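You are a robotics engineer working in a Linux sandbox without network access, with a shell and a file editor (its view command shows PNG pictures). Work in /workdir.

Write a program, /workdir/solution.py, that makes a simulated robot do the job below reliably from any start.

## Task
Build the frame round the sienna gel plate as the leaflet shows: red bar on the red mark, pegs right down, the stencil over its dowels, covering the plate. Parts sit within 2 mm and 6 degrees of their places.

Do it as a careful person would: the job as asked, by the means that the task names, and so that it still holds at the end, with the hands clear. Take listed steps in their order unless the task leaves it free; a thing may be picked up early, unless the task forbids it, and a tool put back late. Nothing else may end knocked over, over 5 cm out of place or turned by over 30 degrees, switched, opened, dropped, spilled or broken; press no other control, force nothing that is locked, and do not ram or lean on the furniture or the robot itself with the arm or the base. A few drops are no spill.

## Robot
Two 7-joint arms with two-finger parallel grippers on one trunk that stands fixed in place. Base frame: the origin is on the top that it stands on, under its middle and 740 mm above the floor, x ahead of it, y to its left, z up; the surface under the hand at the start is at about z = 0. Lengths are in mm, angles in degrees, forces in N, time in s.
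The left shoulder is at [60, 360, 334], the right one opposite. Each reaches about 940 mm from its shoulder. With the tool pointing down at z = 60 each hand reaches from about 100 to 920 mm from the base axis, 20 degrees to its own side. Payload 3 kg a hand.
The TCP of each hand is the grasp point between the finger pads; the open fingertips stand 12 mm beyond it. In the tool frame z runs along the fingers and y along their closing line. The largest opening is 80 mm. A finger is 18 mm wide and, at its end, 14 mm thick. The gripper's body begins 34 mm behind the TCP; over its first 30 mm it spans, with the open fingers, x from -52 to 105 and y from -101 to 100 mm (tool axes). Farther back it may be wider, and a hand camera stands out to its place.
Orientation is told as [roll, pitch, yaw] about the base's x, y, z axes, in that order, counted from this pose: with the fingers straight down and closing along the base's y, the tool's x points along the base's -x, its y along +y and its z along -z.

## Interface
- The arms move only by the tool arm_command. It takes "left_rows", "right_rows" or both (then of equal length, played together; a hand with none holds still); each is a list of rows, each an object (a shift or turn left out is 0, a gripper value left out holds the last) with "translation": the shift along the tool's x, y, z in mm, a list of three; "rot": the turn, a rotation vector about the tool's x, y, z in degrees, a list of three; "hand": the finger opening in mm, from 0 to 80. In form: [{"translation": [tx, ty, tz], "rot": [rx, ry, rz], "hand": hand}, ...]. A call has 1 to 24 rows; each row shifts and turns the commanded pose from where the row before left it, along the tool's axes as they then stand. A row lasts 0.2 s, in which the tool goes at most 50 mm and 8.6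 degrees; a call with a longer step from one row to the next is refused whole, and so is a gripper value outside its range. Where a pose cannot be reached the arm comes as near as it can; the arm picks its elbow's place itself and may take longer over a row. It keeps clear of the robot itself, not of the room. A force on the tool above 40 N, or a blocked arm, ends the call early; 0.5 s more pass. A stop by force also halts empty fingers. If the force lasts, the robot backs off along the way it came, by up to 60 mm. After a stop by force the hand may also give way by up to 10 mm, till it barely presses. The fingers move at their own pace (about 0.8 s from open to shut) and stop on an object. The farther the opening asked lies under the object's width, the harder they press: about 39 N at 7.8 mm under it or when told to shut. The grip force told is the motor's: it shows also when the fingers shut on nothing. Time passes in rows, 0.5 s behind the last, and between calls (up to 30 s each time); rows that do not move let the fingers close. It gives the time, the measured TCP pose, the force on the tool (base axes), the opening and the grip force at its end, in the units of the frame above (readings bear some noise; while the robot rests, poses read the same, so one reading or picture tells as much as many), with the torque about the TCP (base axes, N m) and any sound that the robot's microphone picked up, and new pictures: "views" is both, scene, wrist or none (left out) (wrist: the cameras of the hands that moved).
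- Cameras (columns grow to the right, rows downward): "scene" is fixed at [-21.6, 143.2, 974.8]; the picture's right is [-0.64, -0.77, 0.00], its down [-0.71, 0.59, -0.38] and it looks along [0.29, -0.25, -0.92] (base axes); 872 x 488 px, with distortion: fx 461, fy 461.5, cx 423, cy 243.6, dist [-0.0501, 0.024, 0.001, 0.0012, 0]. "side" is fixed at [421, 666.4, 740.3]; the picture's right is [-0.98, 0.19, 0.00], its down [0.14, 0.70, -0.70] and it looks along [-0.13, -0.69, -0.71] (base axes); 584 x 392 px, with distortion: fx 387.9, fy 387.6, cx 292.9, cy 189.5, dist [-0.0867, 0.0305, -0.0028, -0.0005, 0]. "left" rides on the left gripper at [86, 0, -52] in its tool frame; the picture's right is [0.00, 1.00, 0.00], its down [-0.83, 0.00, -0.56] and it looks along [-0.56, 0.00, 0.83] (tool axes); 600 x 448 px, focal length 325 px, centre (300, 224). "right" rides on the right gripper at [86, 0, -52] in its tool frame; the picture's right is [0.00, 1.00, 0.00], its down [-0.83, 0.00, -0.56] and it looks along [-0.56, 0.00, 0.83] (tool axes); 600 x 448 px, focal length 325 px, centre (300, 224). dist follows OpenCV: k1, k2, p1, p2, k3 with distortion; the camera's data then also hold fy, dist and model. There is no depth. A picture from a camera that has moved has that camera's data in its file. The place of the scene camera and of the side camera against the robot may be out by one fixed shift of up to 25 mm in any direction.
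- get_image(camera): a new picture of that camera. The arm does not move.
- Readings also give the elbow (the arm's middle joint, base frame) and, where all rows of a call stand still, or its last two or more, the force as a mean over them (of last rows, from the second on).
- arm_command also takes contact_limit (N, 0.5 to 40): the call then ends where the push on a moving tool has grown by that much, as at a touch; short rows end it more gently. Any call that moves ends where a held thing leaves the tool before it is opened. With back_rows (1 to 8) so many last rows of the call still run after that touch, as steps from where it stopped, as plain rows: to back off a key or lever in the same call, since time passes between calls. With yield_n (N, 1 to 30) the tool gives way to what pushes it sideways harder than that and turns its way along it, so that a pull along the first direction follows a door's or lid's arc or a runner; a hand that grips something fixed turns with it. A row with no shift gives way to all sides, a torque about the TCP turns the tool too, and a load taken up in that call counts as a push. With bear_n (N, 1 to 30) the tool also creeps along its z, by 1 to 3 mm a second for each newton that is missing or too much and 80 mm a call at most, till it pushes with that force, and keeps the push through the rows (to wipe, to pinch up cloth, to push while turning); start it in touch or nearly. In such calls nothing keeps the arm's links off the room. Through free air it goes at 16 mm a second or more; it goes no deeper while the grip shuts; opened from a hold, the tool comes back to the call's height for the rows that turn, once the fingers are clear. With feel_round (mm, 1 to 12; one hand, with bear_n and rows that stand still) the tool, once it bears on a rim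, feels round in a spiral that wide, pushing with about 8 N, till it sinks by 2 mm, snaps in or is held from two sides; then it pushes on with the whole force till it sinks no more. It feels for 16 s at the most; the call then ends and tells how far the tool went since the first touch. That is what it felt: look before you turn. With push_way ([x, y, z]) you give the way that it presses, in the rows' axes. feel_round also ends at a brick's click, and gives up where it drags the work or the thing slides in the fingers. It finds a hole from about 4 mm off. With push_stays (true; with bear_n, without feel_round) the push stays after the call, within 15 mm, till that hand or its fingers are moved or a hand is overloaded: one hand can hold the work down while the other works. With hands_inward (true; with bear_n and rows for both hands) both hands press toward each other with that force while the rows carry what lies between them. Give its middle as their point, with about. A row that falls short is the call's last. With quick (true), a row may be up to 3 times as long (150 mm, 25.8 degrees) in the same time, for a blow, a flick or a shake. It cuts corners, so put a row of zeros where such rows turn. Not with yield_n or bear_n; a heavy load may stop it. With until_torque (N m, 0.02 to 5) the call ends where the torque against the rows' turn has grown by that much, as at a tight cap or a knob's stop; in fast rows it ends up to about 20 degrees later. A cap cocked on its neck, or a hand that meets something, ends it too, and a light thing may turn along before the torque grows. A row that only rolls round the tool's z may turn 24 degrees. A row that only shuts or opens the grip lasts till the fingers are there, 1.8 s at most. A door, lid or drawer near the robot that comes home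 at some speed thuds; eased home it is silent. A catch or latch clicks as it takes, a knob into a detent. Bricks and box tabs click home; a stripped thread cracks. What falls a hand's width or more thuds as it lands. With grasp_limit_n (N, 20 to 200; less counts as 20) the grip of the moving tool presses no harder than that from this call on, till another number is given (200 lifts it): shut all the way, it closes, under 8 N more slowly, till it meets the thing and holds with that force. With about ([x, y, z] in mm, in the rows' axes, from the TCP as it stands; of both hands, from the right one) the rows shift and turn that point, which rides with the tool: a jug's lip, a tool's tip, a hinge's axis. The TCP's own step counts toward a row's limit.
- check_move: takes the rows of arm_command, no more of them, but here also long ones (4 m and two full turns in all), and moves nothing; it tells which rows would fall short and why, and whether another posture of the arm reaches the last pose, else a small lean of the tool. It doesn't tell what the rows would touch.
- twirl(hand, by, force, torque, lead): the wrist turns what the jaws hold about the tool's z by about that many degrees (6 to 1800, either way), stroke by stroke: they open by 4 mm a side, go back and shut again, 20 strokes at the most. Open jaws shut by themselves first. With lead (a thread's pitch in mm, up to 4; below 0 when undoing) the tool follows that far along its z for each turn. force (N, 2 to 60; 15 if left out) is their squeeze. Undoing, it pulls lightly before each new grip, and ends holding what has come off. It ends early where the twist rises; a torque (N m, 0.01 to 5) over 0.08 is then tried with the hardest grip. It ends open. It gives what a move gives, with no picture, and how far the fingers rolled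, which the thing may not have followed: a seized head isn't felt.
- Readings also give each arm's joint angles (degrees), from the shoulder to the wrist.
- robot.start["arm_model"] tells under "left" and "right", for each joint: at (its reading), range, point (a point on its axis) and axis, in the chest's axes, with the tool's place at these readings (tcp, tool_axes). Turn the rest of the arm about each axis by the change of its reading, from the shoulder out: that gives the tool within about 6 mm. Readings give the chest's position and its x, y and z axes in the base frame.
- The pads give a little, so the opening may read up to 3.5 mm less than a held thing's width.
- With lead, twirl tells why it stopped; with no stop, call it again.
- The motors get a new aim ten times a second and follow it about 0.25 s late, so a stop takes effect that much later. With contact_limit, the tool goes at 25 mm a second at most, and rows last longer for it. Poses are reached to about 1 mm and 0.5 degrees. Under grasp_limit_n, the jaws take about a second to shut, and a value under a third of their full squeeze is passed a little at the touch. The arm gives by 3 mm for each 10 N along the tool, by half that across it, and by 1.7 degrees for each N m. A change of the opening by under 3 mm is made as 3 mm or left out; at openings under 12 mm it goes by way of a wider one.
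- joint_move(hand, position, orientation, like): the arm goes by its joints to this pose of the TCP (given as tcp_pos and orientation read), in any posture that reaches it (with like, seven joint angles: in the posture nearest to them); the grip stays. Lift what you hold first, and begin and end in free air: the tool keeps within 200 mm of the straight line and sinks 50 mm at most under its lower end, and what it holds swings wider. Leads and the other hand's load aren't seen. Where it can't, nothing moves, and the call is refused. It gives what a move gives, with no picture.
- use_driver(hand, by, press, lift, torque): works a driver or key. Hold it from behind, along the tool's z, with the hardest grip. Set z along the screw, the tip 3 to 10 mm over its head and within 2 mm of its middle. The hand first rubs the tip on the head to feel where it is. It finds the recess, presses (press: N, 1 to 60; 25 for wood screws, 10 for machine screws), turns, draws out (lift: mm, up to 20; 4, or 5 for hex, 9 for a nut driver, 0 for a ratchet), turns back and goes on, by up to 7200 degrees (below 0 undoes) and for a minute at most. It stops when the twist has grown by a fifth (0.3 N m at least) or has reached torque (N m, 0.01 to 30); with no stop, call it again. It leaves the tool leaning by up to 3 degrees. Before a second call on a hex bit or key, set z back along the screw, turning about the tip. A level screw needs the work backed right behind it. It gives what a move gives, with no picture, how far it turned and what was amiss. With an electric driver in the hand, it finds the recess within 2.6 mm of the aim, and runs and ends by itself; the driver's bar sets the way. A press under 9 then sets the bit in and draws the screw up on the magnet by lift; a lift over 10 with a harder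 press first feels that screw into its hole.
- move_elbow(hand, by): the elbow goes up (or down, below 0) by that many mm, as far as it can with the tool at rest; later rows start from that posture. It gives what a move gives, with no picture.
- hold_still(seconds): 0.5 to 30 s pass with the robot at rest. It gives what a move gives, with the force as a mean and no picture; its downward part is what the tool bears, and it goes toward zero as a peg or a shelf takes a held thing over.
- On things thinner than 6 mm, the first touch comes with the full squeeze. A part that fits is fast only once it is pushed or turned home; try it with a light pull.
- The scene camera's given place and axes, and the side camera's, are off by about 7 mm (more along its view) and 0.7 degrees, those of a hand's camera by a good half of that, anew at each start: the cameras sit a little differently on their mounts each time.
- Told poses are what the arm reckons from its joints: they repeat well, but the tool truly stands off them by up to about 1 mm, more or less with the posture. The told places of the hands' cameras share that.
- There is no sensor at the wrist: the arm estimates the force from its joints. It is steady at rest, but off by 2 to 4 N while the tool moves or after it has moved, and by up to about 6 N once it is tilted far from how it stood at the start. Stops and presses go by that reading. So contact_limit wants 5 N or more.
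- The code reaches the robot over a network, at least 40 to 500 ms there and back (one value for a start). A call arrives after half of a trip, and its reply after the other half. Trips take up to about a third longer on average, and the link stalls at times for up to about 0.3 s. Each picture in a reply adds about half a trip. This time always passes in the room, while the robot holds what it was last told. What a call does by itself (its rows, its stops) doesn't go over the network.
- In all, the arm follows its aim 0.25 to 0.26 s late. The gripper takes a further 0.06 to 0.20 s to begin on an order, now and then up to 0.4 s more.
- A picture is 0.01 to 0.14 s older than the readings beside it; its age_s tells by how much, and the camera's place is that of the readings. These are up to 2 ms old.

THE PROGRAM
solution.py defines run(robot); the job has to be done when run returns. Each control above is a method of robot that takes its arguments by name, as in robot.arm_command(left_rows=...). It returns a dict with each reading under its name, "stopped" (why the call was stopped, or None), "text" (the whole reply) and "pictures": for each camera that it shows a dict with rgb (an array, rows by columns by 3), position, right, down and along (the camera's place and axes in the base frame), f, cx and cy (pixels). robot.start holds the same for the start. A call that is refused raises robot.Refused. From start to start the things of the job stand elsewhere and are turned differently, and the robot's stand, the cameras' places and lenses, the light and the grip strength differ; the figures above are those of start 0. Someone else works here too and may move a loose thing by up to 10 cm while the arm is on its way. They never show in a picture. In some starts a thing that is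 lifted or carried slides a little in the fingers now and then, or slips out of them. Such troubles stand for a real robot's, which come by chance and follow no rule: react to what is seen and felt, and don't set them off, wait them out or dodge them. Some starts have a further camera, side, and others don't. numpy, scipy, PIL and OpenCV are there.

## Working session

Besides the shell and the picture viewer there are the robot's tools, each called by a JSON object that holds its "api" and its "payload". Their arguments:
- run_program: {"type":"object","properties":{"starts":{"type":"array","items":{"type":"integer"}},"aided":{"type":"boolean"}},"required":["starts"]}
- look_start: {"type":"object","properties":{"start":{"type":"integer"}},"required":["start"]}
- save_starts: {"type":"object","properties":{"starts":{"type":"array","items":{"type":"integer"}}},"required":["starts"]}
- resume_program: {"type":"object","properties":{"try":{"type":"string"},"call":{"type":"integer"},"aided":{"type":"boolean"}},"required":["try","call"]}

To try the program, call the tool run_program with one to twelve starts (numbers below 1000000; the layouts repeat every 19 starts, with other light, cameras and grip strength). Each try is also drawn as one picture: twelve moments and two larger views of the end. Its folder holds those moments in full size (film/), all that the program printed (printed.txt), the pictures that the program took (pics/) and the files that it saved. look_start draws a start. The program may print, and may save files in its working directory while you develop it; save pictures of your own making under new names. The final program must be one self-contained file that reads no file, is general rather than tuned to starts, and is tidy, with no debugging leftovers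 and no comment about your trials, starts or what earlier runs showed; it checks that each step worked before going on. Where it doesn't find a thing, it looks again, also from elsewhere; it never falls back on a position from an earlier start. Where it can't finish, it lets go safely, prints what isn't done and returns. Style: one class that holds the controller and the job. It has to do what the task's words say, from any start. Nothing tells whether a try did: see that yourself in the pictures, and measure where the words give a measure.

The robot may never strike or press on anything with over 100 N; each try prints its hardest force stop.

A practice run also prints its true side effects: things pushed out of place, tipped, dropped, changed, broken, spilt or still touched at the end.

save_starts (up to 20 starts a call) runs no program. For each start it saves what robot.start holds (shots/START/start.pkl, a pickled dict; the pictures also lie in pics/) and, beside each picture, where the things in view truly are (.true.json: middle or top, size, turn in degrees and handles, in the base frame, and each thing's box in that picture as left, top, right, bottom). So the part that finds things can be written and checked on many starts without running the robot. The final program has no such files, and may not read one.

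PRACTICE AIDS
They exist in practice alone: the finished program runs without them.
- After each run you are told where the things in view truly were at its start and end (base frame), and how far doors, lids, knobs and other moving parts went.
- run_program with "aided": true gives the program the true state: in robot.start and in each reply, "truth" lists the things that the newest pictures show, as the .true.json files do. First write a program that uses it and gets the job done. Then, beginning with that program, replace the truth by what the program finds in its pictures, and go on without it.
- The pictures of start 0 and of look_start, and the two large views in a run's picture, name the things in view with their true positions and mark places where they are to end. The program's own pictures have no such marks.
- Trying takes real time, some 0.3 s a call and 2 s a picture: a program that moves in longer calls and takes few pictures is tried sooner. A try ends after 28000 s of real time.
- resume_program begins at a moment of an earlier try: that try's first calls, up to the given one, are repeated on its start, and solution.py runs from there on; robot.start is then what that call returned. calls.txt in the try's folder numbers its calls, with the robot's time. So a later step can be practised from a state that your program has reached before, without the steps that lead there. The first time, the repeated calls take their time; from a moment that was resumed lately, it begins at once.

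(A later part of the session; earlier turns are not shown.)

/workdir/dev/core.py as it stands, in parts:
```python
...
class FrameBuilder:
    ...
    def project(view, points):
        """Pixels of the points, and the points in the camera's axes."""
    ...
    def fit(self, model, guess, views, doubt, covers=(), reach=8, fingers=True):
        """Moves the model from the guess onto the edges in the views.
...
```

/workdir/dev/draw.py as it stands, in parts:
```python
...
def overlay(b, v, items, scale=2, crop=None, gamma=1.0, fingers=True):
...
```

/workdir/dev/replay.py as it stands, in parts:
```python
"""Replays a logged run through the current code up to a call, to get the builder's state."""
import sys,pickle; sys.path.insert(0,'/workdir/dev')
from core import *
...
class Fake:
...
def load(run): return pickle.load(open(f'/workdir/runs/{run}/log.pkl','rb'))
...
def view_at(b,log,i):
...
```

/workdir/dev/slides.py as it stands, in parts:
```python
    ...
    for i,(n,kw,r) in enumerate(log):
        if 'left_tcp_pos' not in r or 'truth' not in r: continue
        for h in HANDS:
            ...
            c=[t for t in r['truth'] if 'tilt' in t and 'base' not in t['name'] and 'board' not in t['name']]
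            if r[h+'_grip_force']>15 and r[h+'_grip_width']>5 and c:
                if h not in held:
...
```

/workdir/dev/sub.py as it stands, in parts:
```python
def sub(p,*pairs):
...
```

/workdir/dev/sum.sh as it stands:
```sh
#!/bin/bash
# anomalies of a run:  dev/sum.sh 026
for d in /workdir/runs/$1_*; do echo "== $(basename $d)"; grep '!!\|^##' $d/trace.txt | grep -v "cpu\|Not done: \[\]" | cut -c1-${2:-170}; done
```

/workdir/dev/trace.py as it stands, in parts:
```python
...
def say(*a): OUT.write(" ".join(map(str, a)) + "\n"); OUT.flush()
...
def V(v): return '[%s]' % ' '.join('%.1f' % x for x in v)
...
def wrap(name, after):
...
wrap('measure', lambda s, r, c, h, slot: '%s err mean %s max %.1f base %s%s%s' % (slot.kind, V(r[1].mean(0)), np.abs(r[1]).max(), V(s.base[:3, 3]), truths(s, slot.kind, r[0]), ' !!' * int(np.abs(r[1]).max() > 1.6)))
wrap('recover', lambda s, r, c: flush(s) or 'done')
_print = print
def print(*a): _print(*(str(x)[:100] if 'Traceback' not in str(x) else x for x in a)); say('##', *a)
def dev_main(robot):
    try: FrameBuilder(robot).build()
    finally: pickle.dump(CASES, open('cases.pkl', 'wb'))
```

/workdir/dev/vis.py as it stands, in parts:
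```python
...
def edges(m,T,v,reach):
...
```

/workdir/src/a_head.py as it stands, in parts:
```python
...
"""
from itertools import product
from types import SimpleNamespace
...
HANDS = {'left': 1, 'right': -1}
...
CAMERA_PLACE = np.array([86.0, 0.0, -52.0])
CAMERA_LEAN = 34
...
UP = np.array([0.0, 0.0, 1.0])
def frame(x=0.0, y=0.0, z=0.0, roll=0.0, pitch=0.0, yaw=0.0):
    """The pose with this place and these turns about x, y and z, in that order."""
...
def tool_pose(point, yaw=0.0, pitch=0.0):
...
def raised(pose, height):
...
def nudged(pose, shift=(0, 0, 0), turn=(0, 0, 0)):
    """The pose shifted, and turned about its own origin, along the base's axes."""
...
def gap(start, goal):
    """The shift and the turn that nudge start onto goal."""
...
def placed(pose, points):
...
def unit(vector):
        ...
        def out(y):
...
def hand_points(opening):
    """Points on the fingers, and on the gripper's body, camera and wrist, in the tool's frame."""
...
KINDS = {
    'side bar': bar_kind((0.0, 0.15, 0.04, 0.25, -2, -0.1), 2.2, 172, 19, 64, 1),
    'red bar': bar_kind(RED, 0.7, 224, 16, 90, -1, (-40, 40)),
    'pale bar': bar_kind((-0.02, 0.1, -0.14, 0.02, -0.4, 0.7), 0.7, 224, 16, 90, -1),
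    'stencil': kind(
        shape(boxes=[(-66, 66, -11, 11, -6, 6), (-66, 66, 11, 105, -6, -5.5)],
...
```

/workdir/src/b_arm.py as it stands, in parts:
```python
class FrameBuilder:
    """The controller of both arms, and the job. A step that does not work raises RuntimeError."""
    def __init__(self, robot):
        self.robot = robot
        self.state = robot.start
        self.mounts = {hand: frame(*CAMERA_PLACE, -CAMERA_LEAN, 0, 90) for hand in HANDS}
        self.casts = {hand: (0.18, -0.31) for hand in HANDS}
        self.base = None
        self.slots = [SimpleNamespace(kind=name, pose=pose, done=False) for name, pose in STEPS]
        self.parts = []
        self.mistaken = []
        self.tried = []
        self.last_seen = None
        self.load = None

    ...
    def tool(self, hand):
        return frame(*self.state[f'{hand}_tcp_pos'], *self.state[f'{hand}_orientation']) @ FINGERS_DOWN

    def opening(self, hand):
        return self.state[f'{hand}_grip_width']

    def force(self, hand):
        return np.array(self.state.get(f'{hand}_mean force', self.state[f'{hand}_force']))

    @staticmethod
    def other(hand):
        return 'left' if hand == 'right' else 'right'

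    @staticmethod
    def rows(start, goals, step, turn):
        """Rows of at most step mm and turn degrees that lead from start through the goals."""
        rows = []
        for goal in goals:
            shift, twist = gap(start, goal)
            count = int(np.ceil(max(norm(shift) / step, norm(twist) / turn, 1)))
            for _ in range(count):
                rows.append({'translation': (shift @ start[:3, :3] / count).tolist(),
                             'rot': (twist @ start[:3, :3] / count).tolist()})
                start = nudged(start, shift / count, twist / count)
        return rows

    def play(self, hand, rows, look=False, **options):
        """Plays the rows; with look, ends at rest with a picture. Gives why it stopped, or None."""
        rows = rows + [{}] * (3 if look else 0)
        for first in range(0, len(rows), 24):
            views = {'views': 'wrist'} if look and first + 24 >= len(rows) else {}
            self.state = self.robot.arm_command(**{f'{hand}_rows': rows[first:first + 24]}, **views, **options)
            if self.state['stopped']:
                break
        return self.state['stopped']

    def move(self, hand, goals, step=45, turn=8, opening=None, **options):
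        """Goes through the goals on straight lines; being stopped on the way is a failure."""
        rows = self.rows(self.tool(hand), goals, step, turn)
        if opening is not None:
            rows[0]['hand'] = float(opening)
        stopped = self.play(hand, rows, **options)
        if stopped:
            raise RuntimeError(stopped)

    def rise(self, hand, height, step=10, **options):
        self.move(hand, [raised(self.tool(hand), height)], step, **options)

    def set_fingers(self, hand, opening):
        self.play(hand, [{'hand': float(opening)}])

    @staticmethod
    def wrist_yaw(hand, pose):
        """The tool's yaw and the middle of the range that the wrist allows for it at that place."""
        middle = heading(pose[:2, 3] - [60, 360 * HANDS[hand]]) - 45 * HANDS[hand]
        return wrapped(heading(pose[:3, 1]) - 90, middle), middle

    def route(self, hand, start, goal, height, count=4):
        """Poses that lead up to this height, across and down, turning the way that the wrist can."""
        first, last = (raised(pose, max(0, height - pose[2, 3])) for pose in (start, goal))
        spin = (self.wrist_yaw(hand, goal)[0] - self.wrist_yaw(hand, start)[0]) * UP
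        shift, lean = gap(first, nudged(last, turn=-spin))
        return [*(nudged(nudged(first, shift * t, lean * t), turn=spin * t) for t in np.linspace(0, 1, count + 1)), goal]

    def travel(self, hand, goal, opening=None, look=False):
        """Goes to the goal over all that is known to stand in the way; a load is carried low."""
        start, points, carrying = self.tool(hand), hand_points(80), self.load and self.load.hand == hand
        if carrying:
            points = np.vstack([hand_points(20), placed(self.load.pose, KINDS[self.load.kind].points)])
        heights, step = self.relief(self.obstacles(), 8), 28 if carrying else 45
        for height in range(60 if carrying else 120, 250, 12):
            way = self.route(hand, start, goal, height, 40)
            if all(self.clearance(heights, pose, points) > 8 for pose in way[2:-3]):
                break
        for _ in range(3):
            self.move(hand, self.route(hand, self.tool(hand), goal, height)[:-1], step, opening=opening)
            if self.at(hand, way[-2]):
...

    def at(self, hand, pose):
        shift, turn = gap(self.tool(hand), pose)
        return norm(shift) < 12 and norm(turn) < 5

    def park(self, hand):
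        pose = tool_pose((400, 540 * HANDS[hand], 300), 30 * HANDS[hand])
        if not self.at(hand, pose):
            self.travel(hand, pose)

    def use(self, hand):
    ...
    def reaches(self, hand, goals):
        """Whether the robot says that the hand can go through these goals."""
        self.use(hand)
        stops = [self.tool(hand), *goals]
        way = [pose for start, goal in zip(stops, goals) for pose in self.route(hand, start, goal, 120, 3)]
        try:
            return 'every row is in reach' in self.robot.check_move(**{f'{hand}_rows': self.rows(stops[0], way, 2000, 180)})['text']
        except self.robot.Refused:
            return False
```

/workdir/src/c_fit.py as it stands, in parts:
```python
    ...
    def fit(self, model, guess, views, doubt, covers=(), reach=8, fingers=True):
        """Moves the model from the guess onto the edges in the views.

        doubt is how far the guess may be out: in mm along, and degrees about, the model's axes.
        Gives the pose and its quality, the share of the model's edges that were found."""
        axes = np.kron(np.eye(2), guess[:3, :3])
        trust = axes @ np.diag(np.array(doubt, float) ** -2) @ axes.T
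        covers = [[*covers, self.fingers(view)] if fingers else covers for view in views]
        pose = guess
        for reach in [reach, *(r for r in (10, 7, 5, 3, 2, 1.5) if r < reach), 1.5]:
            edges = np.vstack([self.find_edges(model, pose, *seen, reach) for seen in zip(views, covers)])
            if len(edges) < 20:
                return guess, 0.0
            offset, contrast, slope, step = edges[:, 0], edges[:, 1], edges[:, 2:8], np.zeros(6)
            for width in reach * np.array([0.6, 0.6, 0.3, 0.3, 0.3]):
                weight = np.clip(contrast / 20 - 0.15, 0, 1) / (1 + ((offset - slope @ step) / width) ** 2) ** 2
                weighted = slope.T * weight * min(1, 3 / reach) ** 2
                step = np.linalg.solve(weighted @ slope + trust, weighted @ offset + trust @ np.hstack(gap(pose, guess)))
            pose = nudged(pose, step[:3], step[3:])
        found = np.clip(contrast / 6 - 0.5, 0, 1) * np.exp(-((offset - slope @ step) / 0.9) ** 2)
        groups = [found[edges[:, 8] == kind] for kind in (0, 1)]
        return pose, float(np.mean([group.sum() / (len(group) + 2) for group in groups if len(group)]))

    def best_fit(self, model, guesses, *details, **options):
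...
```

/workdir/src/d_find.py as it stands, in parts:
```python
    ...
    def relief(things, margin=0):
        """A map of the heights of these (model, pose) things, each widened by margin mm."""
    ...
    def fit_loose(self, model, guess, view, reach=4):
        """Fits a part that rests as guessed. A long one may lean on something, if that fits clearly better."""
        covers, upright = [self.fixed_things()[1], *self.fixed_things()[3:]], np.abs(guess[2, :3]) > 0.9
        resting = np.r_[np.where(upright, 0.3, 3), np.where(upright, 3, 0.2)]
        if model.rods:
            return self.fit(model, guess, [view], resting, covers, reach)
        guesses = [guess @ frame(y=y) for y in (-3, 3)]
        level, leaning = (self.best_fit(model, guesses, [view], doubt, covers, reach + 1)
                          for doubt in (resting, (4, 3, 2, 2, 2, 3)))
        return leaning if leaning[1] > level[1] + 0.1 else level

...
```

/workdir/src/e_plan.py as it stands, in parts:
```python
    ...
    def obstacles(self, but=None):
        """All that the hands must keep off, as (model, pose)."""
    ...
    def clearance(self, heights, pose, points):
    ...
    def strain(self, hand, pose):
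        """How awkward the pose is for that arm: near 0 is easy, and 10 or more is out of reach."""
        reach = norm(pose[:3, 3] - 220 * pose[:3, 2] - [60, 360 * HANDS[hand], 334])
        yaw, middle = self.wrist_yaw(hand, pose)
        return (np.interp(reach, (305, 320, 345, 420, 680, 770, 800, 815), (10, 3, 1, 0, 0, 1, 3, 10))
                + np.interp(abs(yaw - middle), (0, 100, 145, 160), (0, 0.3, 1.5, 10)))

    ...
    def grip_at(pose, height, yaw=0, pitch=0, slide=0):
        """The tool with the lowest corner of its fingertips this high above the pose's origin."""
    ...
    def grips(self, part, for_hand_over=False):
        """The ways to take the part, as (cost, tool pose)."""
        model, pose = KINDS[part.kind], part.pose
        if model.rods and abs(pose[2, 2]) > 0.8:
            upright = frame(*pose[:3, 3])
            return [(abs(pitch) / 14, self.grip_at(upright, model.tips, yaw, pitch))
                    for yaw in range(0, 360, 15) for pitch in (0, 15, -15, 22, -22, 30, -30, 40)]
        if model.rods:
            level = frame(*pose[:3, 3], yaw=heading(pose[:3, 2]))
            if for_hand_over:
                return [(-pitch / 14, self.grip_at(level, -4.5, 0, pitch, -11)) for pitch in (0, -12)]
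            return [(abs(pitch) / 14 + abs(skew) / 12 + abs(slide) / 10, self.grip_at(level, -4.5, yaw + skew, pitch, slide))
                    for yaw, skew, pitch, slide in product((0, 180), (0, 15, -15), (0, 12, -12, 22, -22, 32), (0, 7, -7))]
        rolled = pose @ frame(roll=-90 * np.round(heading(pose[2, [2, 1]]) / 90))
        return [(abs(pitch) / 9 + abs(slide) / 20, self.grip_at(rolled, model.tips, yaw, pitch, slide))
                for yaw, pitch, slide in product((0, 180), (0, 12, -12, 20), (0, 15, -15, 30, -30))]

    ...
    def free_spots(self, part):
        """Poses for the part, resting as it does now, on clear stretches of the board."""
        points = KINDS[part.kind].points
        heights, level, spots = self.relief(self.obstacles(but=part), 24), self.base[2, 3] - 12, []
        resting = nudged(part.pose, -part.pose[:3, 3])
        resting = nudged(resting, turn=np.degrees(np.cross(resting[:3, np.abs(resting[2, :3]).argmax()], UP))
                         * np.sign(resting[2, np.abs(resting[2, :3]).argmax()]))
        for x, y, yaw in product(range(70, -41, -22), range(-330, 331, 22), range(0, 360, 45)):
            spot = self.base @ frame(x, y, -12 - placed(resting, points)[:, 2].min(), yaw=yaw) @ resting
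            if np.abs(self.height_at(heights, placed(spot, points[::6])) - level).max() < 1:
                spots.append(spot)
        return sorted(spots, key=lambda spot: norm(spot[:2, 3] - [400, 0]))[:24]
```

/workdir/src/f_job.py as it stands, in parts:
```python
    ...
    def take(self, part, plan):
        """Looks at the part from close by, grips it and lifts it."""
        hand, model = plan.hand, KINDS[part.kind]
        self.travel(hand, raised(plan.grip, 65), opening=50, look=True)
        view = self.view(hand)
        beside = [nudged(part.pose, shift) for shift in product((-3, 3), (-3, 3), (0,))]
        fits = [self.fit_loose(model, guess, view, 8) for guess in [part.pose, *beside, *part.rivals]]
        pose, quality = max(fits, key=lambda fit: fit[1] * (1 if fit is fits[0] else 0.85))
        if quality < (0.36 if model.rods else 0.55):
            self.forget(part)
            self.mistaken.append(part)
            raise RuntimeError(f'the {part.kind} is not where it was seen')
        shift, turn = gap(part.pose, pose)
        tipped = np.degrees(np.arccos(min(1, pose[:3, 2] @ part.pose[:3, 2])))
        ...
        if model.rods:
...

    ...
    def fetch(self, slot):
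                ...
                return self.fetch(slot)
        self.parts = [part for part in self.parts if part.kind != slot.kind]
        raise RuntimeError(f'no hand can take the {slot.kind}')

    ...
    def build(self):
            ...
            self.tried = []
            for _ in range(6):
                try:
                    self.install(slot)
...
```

View /tmp/m.png

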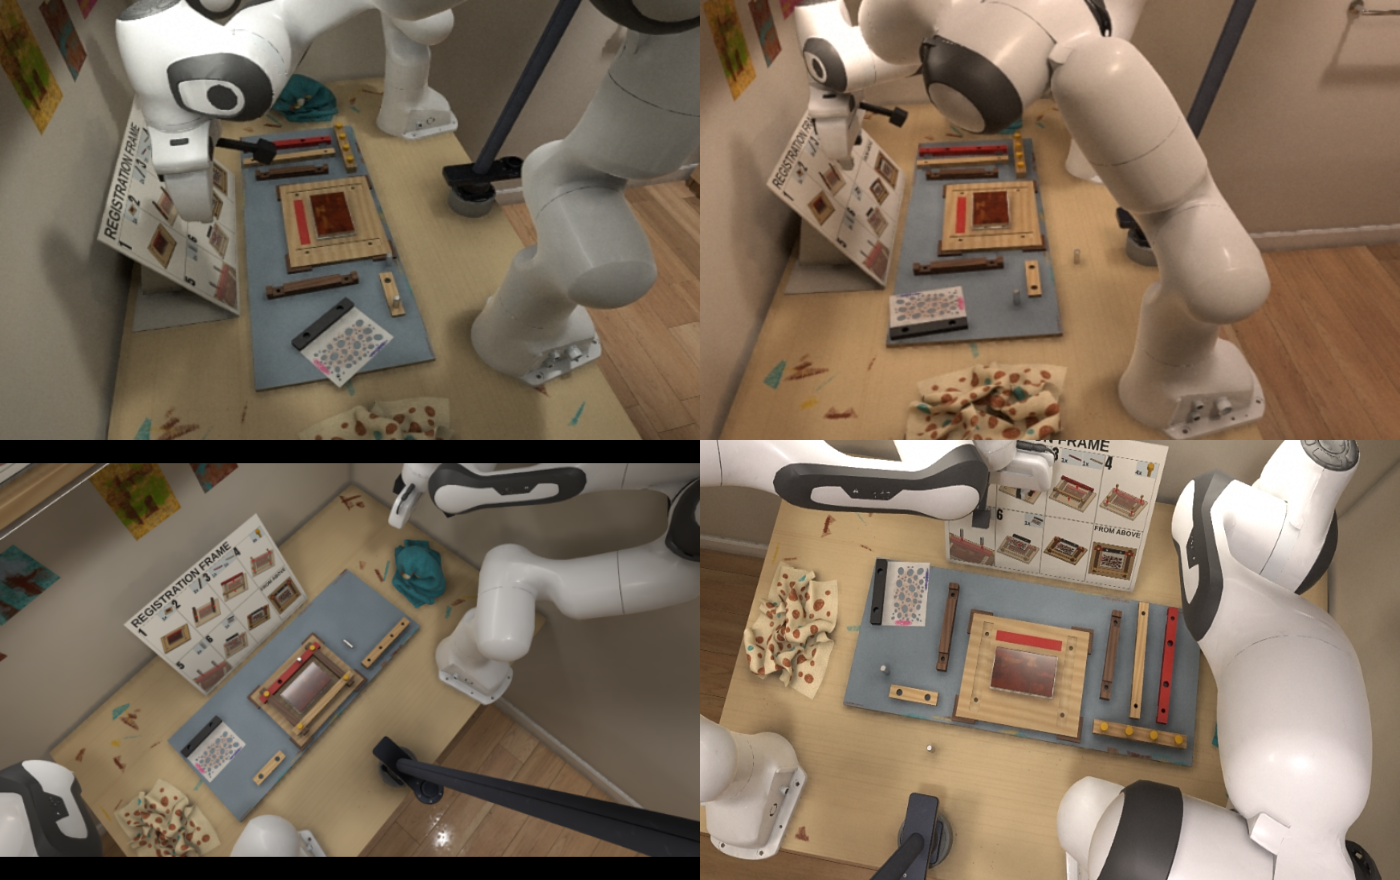

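```bash
cd /workdir && python - <<'E'
import sys,json,glob; sys.path.insert(0,'/workdir/dev')
from replay import *
# table corner in the right hand's last picture of run 024
T=tool_pose((400,-540,300),-30)@frame(*CAMERA_PLACE,-CAMERA_LEAN,0,90)
for u,v in (((1007-692)/536*600,(885-600)/400*448),((795-692)/536*600,0)):
    d=T[:3,:3]@np.array([(u-300)/325,(v-224)/325,1]); print(T[:3,3]-d*T[2,3]/d[2])
E
python - <<'E'
import sys; sys.path.insert(0,'/workdir/dev')
from sub import sub
import re
p='/workdir/src/b_arm.py'; s=open(p).read()
a=s.index("    def route(self"); b=s.index("    def at(self")
s=s[:a]+'''    @staticmethod
    def arm_span(hand, pose):
        """The line from the shoulder to the wrist."""
        return pose[:3, 3] - 220 * pose[:3, 2] - [60, 360 * HANDS[hand], 334]

    def route(self, hand, start, goal, height, count=8, via=()):
        """Poses that lead up to this height, across by the via points and down.

        They turn the way that the wrist can, and keep away from the shoulder lest the elbow swing out."""
        first, last = (raised(pose, max(0, height - pose[2, 3])) for pose in (start, goal))
        spin = (self.wrist_yaw(hand, goal)[0] - self.wrist_yaw(hand, start)[0]) * UP
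        shift, lean = gap(first, nudged(last, turn=-spin))
        corners = np.array([first[:2, 3], *via, last[:2, 3]])
        marks = np.r_[0, np.cumsum(norm(np.diff(corners, axis=0), axis=1) + 0.01)]
        least = min(400, *(norm(self.arm_span(hand, pose)) for pose in (first, last)))
        way = []
        for t in np.union1d(np.linspace(0, 1, count + 1), marks / marks[-1]):
            pose = nudged(nudged(first, shift * t, lean * t), turn=spin * t)
            pose[:2, 3] = [np.interp(t * marks[-1], marks, values) for values in corners.T]
            span = self.arm_span(hand, pose)
            pose[:2, 3] += unit(span[:2]) * max(0, np.sqrt(max(0, least ** 2 - span[2] ** 2)) - norm(span[:2]))
            way.append(pose)
        return [*way, goal]

    def way_round(self, hand, goal):
        """Via points that carry a rod round the frame: beside the plate are gaps that no finger fits into."""
        start, end = (placed(inv(self.base), (pose @ self.load.pose)[:3, 3])[:2] for pose in (self.tool(hand), goal))
        corners = list(product((-115, 125), (-150, 150)))
        gates = [(np.where(end[0] > 0, 125, -115), end[1]), (end[0], 150 * np.sign(end[1]))]
        vias = [[*turns, *gate] for count in range(3) for turns in permutations(corners, count)
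                for gate in ([], gates[:1], gates[1:])]

        def risk(via):
            stops = np.array([start, *via, end])
            return sum(norm(b - a) * (1 + 12 * (np.abs(np.linspace(a, b, 40)) < (88, 114)).all(1).mean())
                       for a, b in zip(stops, stops[1:]))
        offset = (goal - goal @ self.load.pose)[:2, 3]
        return [placed(self.base, (x, y, 0))[:2] + offset for x, y in min(vias, key=risk)]

    def travel(self, hand, goal, opening=None, look=False):
        """Goes to the goal over all that is known to stand in the way; a load is carried low."""
        points, lowest, step, via = hand_points(80), 120, 45, ()
        if self.load and self.load.hand == hand:
            model = KINDS[self.load.kind]
            points, lowest, step = np.vstack([hand_points(20), placed(self.load.pose, model.points)]), 54, 25
            via = self.way_round(hand, goal) if model.rods else ()
        heights = self.relief(self.obstacles(), 8)
        for height in range(lowest, 250, 6):
            way = self.route(hand, self.tool(hand), goal, height, 40, via)
            if all(self.clearance(heights, pose, points) > 8 for pose in way[2:-3]):
                break
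        for via in (via, (), ()):
            self.move(hand, self.route(hand, self.tool(hand), goal, height, 6, via)[:-1], step, opening=opening)
            if self.at(hand, way[-2]):
                self.move(hand, [goal], step, look=look)
                break
        if not self.at(hand, goal):
            raise RuntimeError(f'the {hand} arm did not get where it was sent')

'''+s[b:]
open(p,'w').write(s)
sub('src/b_arm.py',
("""        pose = tool_pose((400, 540 * HANDS[hand], 300), 30 * HANDS[hand])
        if not self.at(hand, pose):
            self.travel(hand, pose)
""",'''        """Takes the hand aside, and the arm back to the posture that it first had there."""
        point, yaw = (480, 510 * HANDS[hand], 320), 20 * HANDS[hand]
        if not self.at(hand, tool_pose(point, yaw)):
            try:
                self.travel(hand, tool_pose(point, yaw))
            except RuntimeError:
                if hand not in self.postures or self.tool(hand)[2, 3] < 150:
                    raise
        joints = self.state[f'{hand}_joint angles']
        if np.abs(np.subtract(joints, self.postures.setdefault(hand, joints))).max() > 35:
            self.state = self.robot.joint_move(hand=hand, position=list(point), orientation=[0, 0, yaw], like=self.postures[hand])
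'''),
("        self.tried = []\n","        self.postures = {}\n        self.tried = []\n"),
("self.route(hand, start, goal, 120, 3)]","self.route(hand, start, goal, 100, 6)]"))
sub('src/a_head.py',("from itertools import product","from itertools import permutations, product"))
sub('src/e_plan.py',
("        reach = norm(pose[:3, 3] - 220 * pose[:3, 2] - [60, 360 * HANDS[hand], 334])\n","        reach = norm(self.arm_span(hand, pose))\n"),
("""        return [(abs(pitch) / 9 + abs(slide) / 20, self.grip_at(rolled, model.tips, yaw, pitch, slide))
                for yaw, pitch, slide in product((0, 180), (0, 12, -12, 20), (0, 15, -15, 30, -30))]""",
"""        return [(abs(pitch) / 9 + abs(slide) / 20 + lift / 2, self.grip_at(rolled, model.tips + lift, yaw, pitch, slide))
                for yaw, pitch, slide, lift in product((0, 180), (0, 12, -12, 20), (0, 15, -15, 30, -30), (0, 2, 3.5))]"""),
("key=lambda spot: norm(spot[:2, 3] - [400, 0]))[:24]","key=lambda spot: norm(spot[:2, 3] - [400, 0]) + norm(gap(spot, part.pose)[0]) / 2)[:24]"))
sub('src/c_fit.py',
("""        groups = [found[edges[:, 8] == kind] for kind in (0, 1)]
        return pose, float(np.mean([group.sum() / (len(group) + 2) for group in groups if len(group)]))""",
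"""        groups = [found[edges[:, 8] == kind] for kind in (0, 1)]
        return pose, float(np.average([group.sum() / (len(group) + 2) for group in groups],
                                      weights=[min(len(group), 25) for group in groups]))"""))
sub('src/d_find.py',("for doubt in (resting, (4, 3, 2, 2, 2, 3)))","for doubt in (resting, (4, 3, 2, 2 if model is KINDS['stencil'] else 0.2, 2, 3)))"))
sub('src/f_job.py',("quality < (0.36 if model.rods else 0.55)","quality < (0.28 if model.rods else 0.55)"),
("""        self.parts = [part for part in self.parts if part.kind != slot.kind]
""","""        self.mistaken += parts
        self.parts = [part for part in self.parts if part.kind != slot.kind]
"""),
("for _ in range(6):\n                try","for _ in range(8):\n                try"))
sub('dev/trace.py',("wrap('recover',","wrap('way_round', lambda s, r, c, h, g: r and ' '.join(V(x) for x in r))\nwrap('recover',"),
("    finally: pickle","""    finally:
        L = [r for n, k, r in robot.log if 'right_elbow' in r]; y = min(r['right_elbow'][1] for r in L); j = max(r[h + '_joint angles'][3] for r in L for h in HANDS)
        say('elbow y %.0f j4 %.0f joint_moves %d%s' % (y, j, sum(n == 'joint_move' for n, k, r in robot.log), ' !!' * int(y < -470 or j > 168)))
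        pickle"""))
E
python dev/build.py dev dev/trace.py
```

```text
[ 735.88 -635.01    0.  ]
[ 240.1  -637.88    0.  ]
1200 lines
```

{"api": "run_program", "payload": {"starts": [10,18,12,16], "aided": true}}

```text
start 10: the program ran to its end; ended at 866 s after 413 calls; force stops 0; side effects: none; picture: runs/027_start10/film.png
truly, at the start (base frame, mm): dark side bar middle [367.0, 210.0, 22.0], turned 93.0 degrees; dark side bar middle [385.0, -167.0, 22.0], turned -92.0 degrees; pale front bar middle [385.0, -227.0, 20.0], turned 1.0 degrees; red back bar middle [419.0, -301.0, 20.0], turned -171.0 degrees; yellow peg middle [245.0, -167.0, 30.0], turned -90.0 degrees; yellow peg middle [245.0, -217.0, 30.0], turned -90.0 degrees; yellow peg middle [245.0, -267.0, 30.0], turned -90.0 degrees; yellow peg middle [245.0, -317.0, 30.0], turned -90.0 degrees; register dowel middle [171.0, 174.0, 18.0], turned 99.0 degrees; register dowel middle [167.0, 273.0, 18.0], turned 1.0 degrees; framed pebble stencil middle [408.0, 346.0, 27.0], turned -11.0 degrees; frame leaflet middle [620.0, 8.0, 133.0], turned -90.0 degrees; frame project board middle [355.0, 8.0, 16.0], turned -90.0 degrees; gel plate base middle [320.0, 8.0, 26.0], turned -90.0 degrees
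truly, at the end (base frame, mm): dark side bar middle [320.0, -82.0, 31.0], turned 90.0 degrees; dark side bar middle [320.0, 97.0, 31.0], turned -90.0 degrees; pale front bar middle [256.0, 8.0, 32.0], turned 90.0 degrees; red back bar middle [384.0, 7.0, 32.0], turned -90.0 degrees; yellow peg middle [384.0, 97.0, 34.0], turned -94.0 degrees; yellow peg middle [256.0, -82.0, 34.0], turned -89.0 degrees; yellow peg middle [256.0, 97.0, 34.0], turned -75.0 degrees; yellow peg middle [384.0, -82.0, 34.0], turned -95.0 degrees; register dowel middle [384.0, -33.0, 42.0], turned 99.0 degrees; register dowel middle [384.0, 47.0, 42.0], turned 1.0 degrees; framed pebble stencil middle [336.0, 7.0, 47.0], turned -90.0 degrees; teal t-shirt middle [329.0, -496.0, 32.0], its own corners (two of the hem, then the upper outer ends) [[242.0, -503.0, 2.0], [314.0, -491.0, 1.0], [374.0, -594.0, 1.0], [270.0, -420.0, 1.0]], the middle of its top edge [416.0, -519.0, 2.0], 21% lying open; spotted cloth middle [332.0, 521.0, 15.0], its own corners [[468.0, 591.0, 1.0], [253.0, 601.0, 1.0], [205.0, 443.0, 1.0], [448.0, 453.0, 2.0]], 38% lying open
side bar: stopped in row 5 (left hand): the held thing left the tool; the commanded pose is now the 
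peg: stopped in row 13 (left hand): the held thing left the tool; the commanded pose is now the meas
Not done: []
cpu 48 s

start 18: the program ran to its end; ended at 972 s after 475 calls; force stops 0; side effects: none; picture: runs/027_start18/film.png
truly, at the start (base frame, mm): dark side bar middle [385.0, 183.0, 22.0], turned -88.0 degrees; dark side bar middle [385.0, -167.0, 22.0], turned -92.0 degrees; pale front bar middle [385.0, -227.0, 20.0], turned 1.0 degrees; red back bar middle [431.0, -327.0, 20.0], turned 7.0 degrees; yellow peg middle [245.0, -167.0, 30.0], turned -90.0 degrees; yellow peg middle [245.0, -217.0, 30.0], turned -90.0 degrees; yellow peg middle [245.0, -267.0, 30.0], turned -90.0 degrees; yellow peg middle [245.0, -317.0, 30.0], turned -90.0 degrees; register dowel middle [254.0, 163.0, 30.0], turned 104.0 degrees; register dowel middle [186.0, 268.0, 6.0], turned -89.0 degrees; framed pebble stencil middle [393.0, 297.0, 19.0], turned -89.0 degrees; frame leaflet middle [620.0, 8.0, 133.0], turned -90.0 degrees
truly, at the end (base frame, mm): dark side bar middle [320.0, 97.0, 31.0], turned -90.0 degrees; dark side bar middle [320.0, -83.0, 31.0], turned -90.0 degrees; pale front bar middle [256.0, 7.0, 32.0], turned 90.0 degrees; red back bar middle [384.0, 7.0, 32.0], turned 90.0 degrees; yellow peg middle [384.0, 97.0, 34.0], turned -90.0 degrees; yellow peg middle [256.0, -83.0, 34.0], turned -89.0 degrees; yellow peg middle [256.0, 97.0, 34.0], turned -90.0 degrees; yellow peg middle [384.0, -83.0, 34.0], turned -90.0 degrees; register dowel middle [384.0, -33.0, 42.0], turned 95.0 degrees; register dowel middle [434.0, 153.0, 18.0], turned -108.0 degrees; framed pebble stencil middle [393.0, 297.0, 19.0], turned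 -89.0 degrees; teal t-shirt middle [329.0, -496.0, 32.0], its own corners (two of the hem, then the upper outer ends) [[241.0, -504.0, 2.0], [314.0, -491.0, 1.0], [374.0, -594.0, 1.0], [270.0, -420.0, 1.0]], the middle of its top edge [416.0, -519.0, 2.0], 21% lying open; spotted cloth middle [332.0, 521.0, 15.0], its own corners [[468.0, 591.0, 1.0], [253.0, 601.0, 1.0], [205.0, 443.0, 1.0], [448.0, 453.0, 2.0]], 38% lying open
dowel: stopped in row 14 (right hand): the held thing left the tool; the commanded pose is now the m
dowel: the dowel is no longer between the fingers
dowel: stopped in row 10 (right hand): the held thing left the tool; the commanded pose is now the m
dowel: the dowel is no longer between the fingers
dowel: no hand can take the dowel
dowel: no hand can take the dowel
dowel: no dowel is found
dowel: no hand can take the dowel
dowel: no hand can take the dowel
dowel: no hand can take the dowel
Not done: ['dowel', 'stencil']
cpu 82 s

start 12: the program ran to its end; ended at 1360 s after 705 calls; force stops 0; side effects: none; picture: runs/027_start12/film.png
truly, at the start (base frame, mm): dark side bar middle [385.0, 183.0, 22.0], turned -88.0 degrees; dark side bar middle [385.0, -167.0, 22.0], turned -92.0 degrees; pale front bar middle [385.0, -227.0, 20.0], turned 1.0 degrees; red back bar middle [385.0, -287.0, 20.0], turned -1.0 degrees; yellow peg middle [245.0, -167.0, 30.0], turned -90.0 degrees; yellow peg middle [245.0, -217.0, 30.0], turned -90.0 degrees; yellow peg middle [245.0, -267.0, 30.0], turned -90.0 degrees; yellow peg middle [245.0, -317.0, 30.0], turned -90.0 degrees; register dowel middle [284.0, 222.0, 30.0], turned -55.0 degrees; register dowel middle [240.0, 297.0, 30.0], turned -136.0 degrees; framed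 pebble stencil middle [424.0, 362.0, 22.0], turned 1.0 degrees; frame leaflet middle [620.0, 8.0, 133.0], turned -90.0 degrees; frame project board middle [355.0, 8.0, 16.0], turned -90.0 degrees
truly, at the end (base frame, mm): dark side bar middle [320.0, 98.0, 31.0], turned -90.0 degrees; dark side bar middle [319.0, -83.0, 31.0], turned -90.0 degrees; pale front bar middle [256.0, 8.0, 32.0], turned 90.0 degrees; red back bar middle [383.0, 7.0, 32.0], turned 90.0 degrees; yellow peg middle [383.0, 97.0, 34.0], turned -89.0 degrees; yellow peg middle [255.0, -82.0, 34.0], turned -90.0 degrees; yellow peg middle [255.0, 98.0, 34.0], turned -77.0 degrees; yellow peg middle [383.0, -83.0, 34.0], turned -90.0 degrees; register dowel middle [383.0, -33.0, 42.0], turned -56.0 degrees; register dowel middle [383.0, 47.0, 42.0], turned -137.0 degrees; framed pebble stencil middle [310.0, 48.0, 53.0], turned -78.0 degrees; teal t-shirt middle [329.0, -496.0, 32.0], its own corners (two of the hem, then the upper outer ends) [[241.0, -504.0, 2.0], [314.0, -491.0, 1.0], [374.0, -594.0, 1.0], [270.0, -420.0, 1.0]], the middle of its top edge [416.0, -519.0, 2.0], 21% lying open; spotted cloth middle [332.0, 521.0, 15.0], its own corners [[468.0, 591.0, 1.0], [253.0, 601.0, 1.0], [205.0, 443.0, 1.0], [448.0, 448.0, 2.0]], 38% lying open
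stencil: stopped in row 19 (left hand): the held thing left the tool; the commanded pose is now the 
stencil: no stencil is found
stencil: no stencil is found
stencil: no stencil is found
stencil: no stencil is found
stencil: no stencil is found
stencil: no stencil is found
stencil: no stencil is found
Not done: ['stencil']
cpu 149 s

start 16: the program ran to its end; ended at 786 s after 392 calls; force stops 0; side effects: none; picture: runs/027_start16/film.png
truly, at the start (base frame, mm): dark side bar middle [385.0, 33.0, 22.0], turned -88.0 degrees; dark side bar middle [385.0, -317.0, 22.0], turned -92.0 degrees; pale front bar middle [385.0, -377.0, 20.0], turned 1.0 degrees; red back bar middle [385.0, -437.0, 20.0], turned -1.0 degrees; yellow peg middle [245.0, -317.0, 30.0], turned -90.0 degrees; yellow peg middle [245.0, -367.0, 30.0], turned -90.0 degrees; yellow peg middle [245.0, -417.0, 30.0], turned -90.0 degrees; yellow peg middle [245.0, -467.0, 30.0], turned -90.0 degrees; register dowel middle [154.0, 22.0, 18.0], turned 72.0 degrees; register dowel middle [279.0, 143.0, 30.0], turned 37.0 degrees; framed pebble stencil middle [438.0, 151.0, 19.0], turned 8.0 degrees; frame leaflet middle [620.0, -142.0, 133.0], turned -90.0 degrees; frame project board middle [355.0, -142.0, 16.0], turned -90.0 degrees; gel plate base middle [320.0, -142.0, 26.0], turned -90.0 degrees; teal t-shirt middle [329.0, -646.0, 32.0], its own corners (two of the hem, then the upper outer ends) [[242.0, -653.0, 2.0], [314.0, -641.0, 1.0], [374.0, -744.0, 1.0], [270.0, -570.0, 1.0]], the middle of its top edge [416.0, -669.0, 2.0], 21% lying open
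truly, at the end (base frame, mm): dark side bar middle [319.0, -53.0, 31.0], turned -90.0 degrees; dark side bar middle [319.0, -233.0, 31.0], turned -90.0 degrees; pale front bar middle [256.0, -143.0, 32.0], turned 90.0 degrees; red back bar middle [383.0, -142.0, 32.0], turned 90.0 degrees; yellow peg middle [383.0, -52.0, 34.0], turned -90.0 degrees; yellow peg middle [256.0, -233.0, 34.0], turned -90.0 degrees; yellow peg middle [255.0, -53.0, 34.0], turned -89.0 degrees; yellow peg middle [383.0, -233.0, 34.0], turned -90.0 degrees; register dowel middle [383.0, -182.0, 42.0], turned 59.0 degrees; register dowel middle [383.0, -102.0, 42.0], turned 37.0 degrees; framed pebble stencil middle [336.0, -142.0, 47.0], turned -90.0 degrees; teal t-shirt middle [329.0, -646.0, 32.0], its own corners (two of the hem, then the upper outer ends) [[242.0, -653.0, 2.0], [314.0, -641.0, 1.0], [374.0, -744.0, 1.0], [270.0, -570.0, 1.0]], the middle of its top edge [416.0, -669.0, 2.0], 21% lying open; spotted cloth middle [332.0, 371.0, 15.0], its own corners [[468.0, 441.0, 1.0], [253.0, 451.0, 1.0], [205.0, 293.0, 1.0], [448.0, 303.0, 2.0]], 38% lying open
Not done: []
cpu 30 s
```

```bash
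cd /workdir; dev/sum.sh 027 150 | grep -v "reaches\|\[stop\]" | uniq | cut -c1-150 | grep -v "no stencil is\|no hand can"; echo; sed -n '/plan: dowel/,$p' runs/027_start18/trace.txt | grep -v "note_parts\|reaches\|stop\]\|recover" | sed -n '9,44p' | cut -c1-200
```

```text
== 027_start10
## side bar: stopped in row 5 (left hand): the held thing left the tool; the commanded pose is now the measured one
## peg: stopped in row 13 (left hand): the held thing left the tool; the commanded pose is now the measured one
== 027_start12
 126  275s fit_load: peg held (-0.7 0.2 20.9|z -0.01 -0.01 -1.00|x90) w14.4 ERR[0.0 1.6 -0.0] t0/1 !!
## stencil: stopped in row 19 (left hand): the held thing left the tool; the commanded pose is now the measured one
## Not done: ['stencil']
== 027_start16
 197  412s forget: hover q0.65 (247.1 -415.2 30.5|z -0.00 0.00 1.00|x-0) ERR[2.1 1.8 0.5] t0/0 !!
 204  427s fit_load: peg held (11.6 -0.0 20.8|z -0.50 0.00 -0.87|x49) w14.3 ERR[1.3 1.8 0.2] t1/1 !!
 240  493s fit_load: peg held (8.6 0.5 21.6|z -0.38 -0.01 -0.93|x90) w14.3 ERR[-0.2 2.0 1.1] t0/2 !!
 338  680s measure: dowel err mean [-0.6 -0.6 2.1] max 2.1 base [319.2 -142.7 23.7] ERR[-0.5 -0.1 -0.2] t0/0 !!
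== 027_start18
## dowel: stopped in row 14 (right hand): the held thing left the tool; the commanded pose is now the measured one
 268  537s plan: dowel (184.2 271.1 6.0|z 1.00 0.01 0.00|x0) -> none !!
 268  537s plan: dowel (184.2 271.1 6.0|z -1.00 -0.01 -0.00|x0) -> none !!
 274  549s fit: grasp dowel q0.34 [-0.1 0.0 0.1 -0.0 0.1 0.0] !!
 285  567s forget: hover q0.47 (297.0 180.4 18.4|z -1.00 0.03 -0.00|x-3) ERR[-5.0 -2.6 0.4] t90/90 !!
 287  571s fit: grasp dowel q0.26 [-0.2 0.3 0.1 -0.0 -0.0 0.1] !!
## dowel: the dowel is no longer between the fingers
 343  672s plan: dowel (302.5 186.3 18.0|z 1.00 0.00 -0.00|x-180) -> none !!
## dowel: stopped in row 10 (right hand): the held thing left the tool; the commanded pose is now the measured one
 371  738s forget: hover q0.38 (329.1 -66.3 47.0|z 1.00 0.00 -0.00|x-180) ERR[-54.9 -33.3 5.0] t90/1 !!
 373  742s fit: grasp dowel q0.32 [0.4 0.9 0.5 -0.0 0.1 0.0] !!
## dowel: the dowel is no longer between the fingers
 380  757s plan: dowel (433.3 152.1 19.0|z -0.91 0.42 0.00|x155) -> none !!
 380  757s plan: dowel (433.3 152.1 19.0|z 0.91 -0.42 -0.00|x155) -> none !!
 395  791s plan: dowel (299.9 76.9 31.0|z 1.00 0.01 -0.00|x-179) -> none !!
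 395  791s plan: dowel (299.9 76.9 31.0|z -1.00 -0.01 0.00|x-179) -> none !!
## dowel: no dowel is found
 457  931s plan: dowel (342.6 76.3 31.0|z 1.00 0.01 -0.00|x-179) -> none !!
 457  931s plan: dowel (342.6 76.3 31.0|z -1.00 -0.01 0.00|x-179) -> none !!
 470  959s plan: dowel (299.2 76.1 31.0|z 1.00 0.00 -0.00|x-180) -> none !!
 470  959s plan: dowel (299.2 76.1 31.0|z -1.00 -0.00 0.00|x-180) -> none !!
 473  965s plan: dowel (431.8 150.4 19.0|z -0.95 0.32 -0.00|x-19) -> none !!
 473  965s plan: dowel (431.8 150.4 19.0|z 0.95 -0.32 0.00|x-19) -> none !!
## Not done: ['dowel', 'stencil']
elbow y -442 j4 169 joint_moves 1 !!

 269  537s plan: dowel (184.2 271.1 6.0|z -1.00 -0.01 -0.00|x0) -> right cost 1.9 open 30 grip (191.2 271.1 15.4|z -0.21 -0.00 -0.98|x0) put (308.6 183.1 27.8|z -0.21 -0.00 -0.98|x1)
 272  545s forget: hover q0.50 (185.3 267.8 6.0|z -1.00 -0.01 -0.00|x1) ERR[-0.7 -0.2 -0.0] t90/90
 274  549s fit: grasp dowel q0.34 [-0.1 0.0 0.1 -0.0 0.1 0.0] !!
 275  550s grasp: right w10.7 f40 held (-5.6 0.0 11.0|z -0.98 -0.00 0.20|x1)
 282  561s plan: dowel (301.6 183.0 18.4|z -1.00 -0.01 -0.00|x1) -> right cost 0.6 open 30 grip (312.6 183.1 26.2|z 0.00 0.00 -1.00|x1) put (402.7 -7.3 179.0|z -0.34 0.94 0.00|x110)
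 285  567s forget: hover q0.47 (297.0 180.4 18.4|z -1.00 0.03 -0.00|x-3) ERR[-5.0 -2.6 0.4] t90/90 !!
 287  571s fit: grasp dowel q0.26 [-0.2 0.3 0.1 -0.0 -0.0 0.1] !!
## dowel: the dowel is no longer between the fingers
 307  611s plan: dowel (449.4 158.6 30.0|z 0.00 -0.00 1.00|x-0) -> left cost 0.3 open 30 grip (449.4 158.6 43.5|z 0.00 0.00 -1.00|x150) put (384.2 -32.8 55.9|z 0.00 -0.00 -1.00|x150)
 310  620s forget: hover q0.62 (449.2 158.7 30.0|z 0.00 -0.00 1.00|x-0) ERR[0.2 -0.3 0.0] t0/0
 312  623s fit: grasp dowel q0.56 [0.3 0.1 0.2 0.1 0.0 -0.0]
 313  624s grasp: left w11.0 f39 held (0.1 0.0 13.6|z -0.00 -0.00 -1.00|x150)
 314  626s way_round: [445.3 -32.7]
 317  632s fit_load: dowel held (0.3 -0.0 13.2|z -0.01 -0.01 -1.00|x150) w11.0 ERR[0.3 0.4 -0.3] t0/1
 334  657s push_down: short 0.3 off [-0.1 -0.2 0.3]
 339  666s measure: dowel err mean [0.0 0.1 0.4] max 0.5 base [320.5 7.1 24.6] ERR[0.6 0.5 1.0] t1/1
 343  672s plan: dowel (302.5 186.3 18.0|z 1.00 0.00 -0.00|x-180) -> none !!
 344  672s plan: dowel (302.5 186.3 18.0|z -1.00 -0.00 0.00|x-180) -> right cost 0.5 open 30 grip (313.5 186.3 25.8|z 0.00 0.00 -1.00|x0) put (402.7 -7.3 179.0|z -0.34 0.94 -0.00|x-70)
 348  685s forget: hover q0.57 (301.7 183.0 18.0|z -1.00 -0.01 0.00|x-179) ERR[-0.3 -0.0 -0.0] t90/90
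 350  689s fit: grasp dowel q0.72 [-0.2 0.2 -0.3 -0.0 0.1 0.2]
 351  690s grasp: right w10.7 f39 held (-10.8 0.0 7.5|z -1.00 -0.00 0.00|x47)
 353  694s way_round: [447.4 150.5] [448.1 -7.1]
## dowel: stopped in row 10 (right hand): the held thing left the tool; the commanded pose is now the measured one
 368  729s plan: dowel (341.5 -68.1 46.0|z 1.00 0.00 0.00|x0) -> left cost 0.9 open 30 grip (330.5 -68.2 53.8|z 0.00 0.00 -1.00|x-180) put (402.7 7.3 179.0|z -0.34 -0.94 -0.00|x70)
 371  738s forget: hover q0.38 (329.1 -66.3 47.0|z 1.00 0.00 -0.00|x-180) ERR[-54.9 -33.3 5.0] t90/1 !!
 373  742s fit: grasp dowel q0.32 [0.4 0.9 0.5 -0.0 0.1 0.0] !!
## dowel: the dowel is no longer between the fingers
 380  757s plan: dowel (433.3 152.1 19.0|z -0.91 0.42 0.00|x155) -> none !!
 380  757s plan: dowel (433.3 152.1 19.0|z 0.91 -0.42 -0.00|x155) -> none !!
 380  757s plan: dowel (433.3 152.1 19.0|z 0.91 -0.42 -0.00|x155) -> none !!
## dowel: no hand can take the dowel
 395  791s plan: dowel (299.9 76.9 31.0|z 1.00 0.01 -0.00|x-179) -> none !!
 395  791s plan: dowel (299.9 76.9 31.0|z -1.00 -0.01 0.00|x-179) -> none !!
 395  791s plan: dowel (299.9 76.9 31.0|z -1.00 -0.01 0.00|x-179) -> none !!
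## dowel: no hand can take the dowel
## dowel: no dowel is found
```

```bash
cd /workdir && python dev/slides.py 026_start10 026_start12 026_start16 026_start18 027_start10 027_start12 027_start16 027_start18; cat > dev/slips.py <<'E'
import sys,glob; sys.path.insert(0,'/workdir/dev')
from replay import *
for run in sys.argv[1:]:
    log=load(run)
    for i,(n,kw,r) in enumerate(log):
        if r.get('stopped') and 'left the tool' in r['stopped']:
            h='left' if 'left hand' in r['stopped'] else 'right'
            j=max(k for k in range(i) if log[k][2].get(h+'_grip_force',99)<10)+1
            T=np.array(log[j][2][h+'_tcp_pos'])
            c=lambda r:[t for t in r.get('truth',[]) if 'tilt' in t and 'base' not in t['name'] and 'board' not in t['name']]
            t=min(c(log[j][2]),key=lambda t:norm(T-t['centre']))
            before=[x['centre'] for x in c(log[j][2]) if x['name']==t['name'] and x is not t]
            u=[x for x in c(log[i+1][2]) if x['name']==t['name'] and all(norm(np.subtract(x['centre'],y))>3 for y in before)]
            print(run,i,t['name'],'grasp t%.0f'%log[j][2]['time_s'],T.round(),'lost t%.0f'%r['time_s'],np.round(r[h+'_tcp_pos']),'lands',[(x['centre'],x['tilt']) for x in u])
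E
python dev/slips.py 024_start0 026_start10 026_start16 027_start10 027_start12 027_start18
```

```text
024_start0 241 yellow peg grasp t522 [ 245. -266.   49.] lost t526 [ 348. -129.   89.] lands [([328.0, -157.0, 30.0], 0)]
026_start10 270 register dowel grasp t551 [171. 174.  31.] lost t556 [382. -32.  96.] lands [([366.0, -10.0, 30.0], 90)]
026_start16 96 pale front bar grasp t227 [ 385. -378.   36.] lost t230 [ 371. -350.   84.] lands [([386.0, -380.0, 20.0], 0)]
027_start10 30 dark side bar grasp t77 [ 385. -167.   36.] lost t81 [ 351. -123.   63.] lands [([372.0, -149.0, 22.0], 0)]
027_start10 255 yellow peg grasp t552 [ 245. -316.   50.] lost t558 [ 385. -120.   91.] lands [([380.0, -149.0, 30.0], 0)]
027_start12 360 framed pebble stencil grasp t664 [424. 412.  22.] lost t669 [359.  30.  94.] lands [([310.0, 48.0, 53.0], 7)]
027_start18 268 register dowel grasp t532 [254. 162.  45.] lost t537 [445. 129. 161.] lands [([449.0, 159.0, 30.0], 0)]
027_start18 354 register dowel grasp t690 [313. 183.  26.] lost t697 [428. 156. 246.] lands [([434.0, 153.0, 18.0], 90)]
```

```bash
cd /workdir && cat >> dev/replay.py <<'E'
def cases(run):
    import pickle
    return pickle.load(open(f'/workdir/runs/{run}/cases.pkl','rb'))
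def builder(run,i,log=None,cs=None):
    """builder in the state of the last recorded case at or before call i"""
    log=log or load(run); cs=cs or cases(run); b=FrameBuilder(Fake(log,0))
    c=[c for c in cs if c[1]<=i]; vars(b).update(__import__('copy').deepcopy((c or cs)[-1 if c else 0][2])); b.state=log[i][2]; return b
def crop(b,v,T,items,half=60,scale=3,gamma=.7):
    c=b.project(v,T[:3,3])[0].astype(int); c=np.clip([600-c[0],448-c[1]],half,[600-half,448-half])
    return overlay(b,v,items,scale,(c[0]-half,c[1]-half,c[0]+half,c[1]+half),gamma)
def grid(ims,cols):
    ims=ims+[ims[0]*0]*(-len(ims)%cols); cv2.imwrite('/tmp/m.png',np.vstack([np.hstack(ims[k:k+cols]) for k in range(0,len(ims),cols)]))
def true_pose(t):
    if 'dowel' in t['name'] and 45<t['tilt']<135: return frame(*t['centre'],pitch=90,yaw=t['yaw']+90)
    return frame(*t['centre'])
E
cat > /tmp/t.py <<'E'
import sys; sys.path.insert(0,'/workdir/dev')
from replay import *
run='027_start18'; log=load(run); cs=cases(run); ims=[]
for i in (271,274,284,287,347,350,370,373):
    b=builder(run,i,log,cs); v=view_at(b,log,i)
    t=[t for t in b.state['truth'] if 'dowel' in t['name'] and 45<t['tilt']<135]
    T=true_pose(t[0]) if i<360 else frame(329,-66,47,pitch=90)
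    ims.append(crop(b,v,T,[],80,2))
    if i<360: print(i,t[0]['centre'],t[0]['yaw'],b.fit(KINDS['dowel'],T,[v],(.3,.3,.3,.5,.5,.5),reach=3)[1])
grid(ims,4)
E
python /tmp/t.py
```

```text
271 [186.0, 268.0, 6.0] -89.0 0.48848451914371027
274 [186.0, 268.0, 6.0] -89.0 0.26286873464148836
284 [302.0, 183.0, 18.0] -90.0 0.5219289664242405
287 [302.0, 183.0, 18.0] -90.0 0.7014454573000731
347 [302.0, 183.0, 18.0] -90.0 0.5453230564601543
350 [302.0, 183.0, 18.0] -90.0 0.6717022186675653
```

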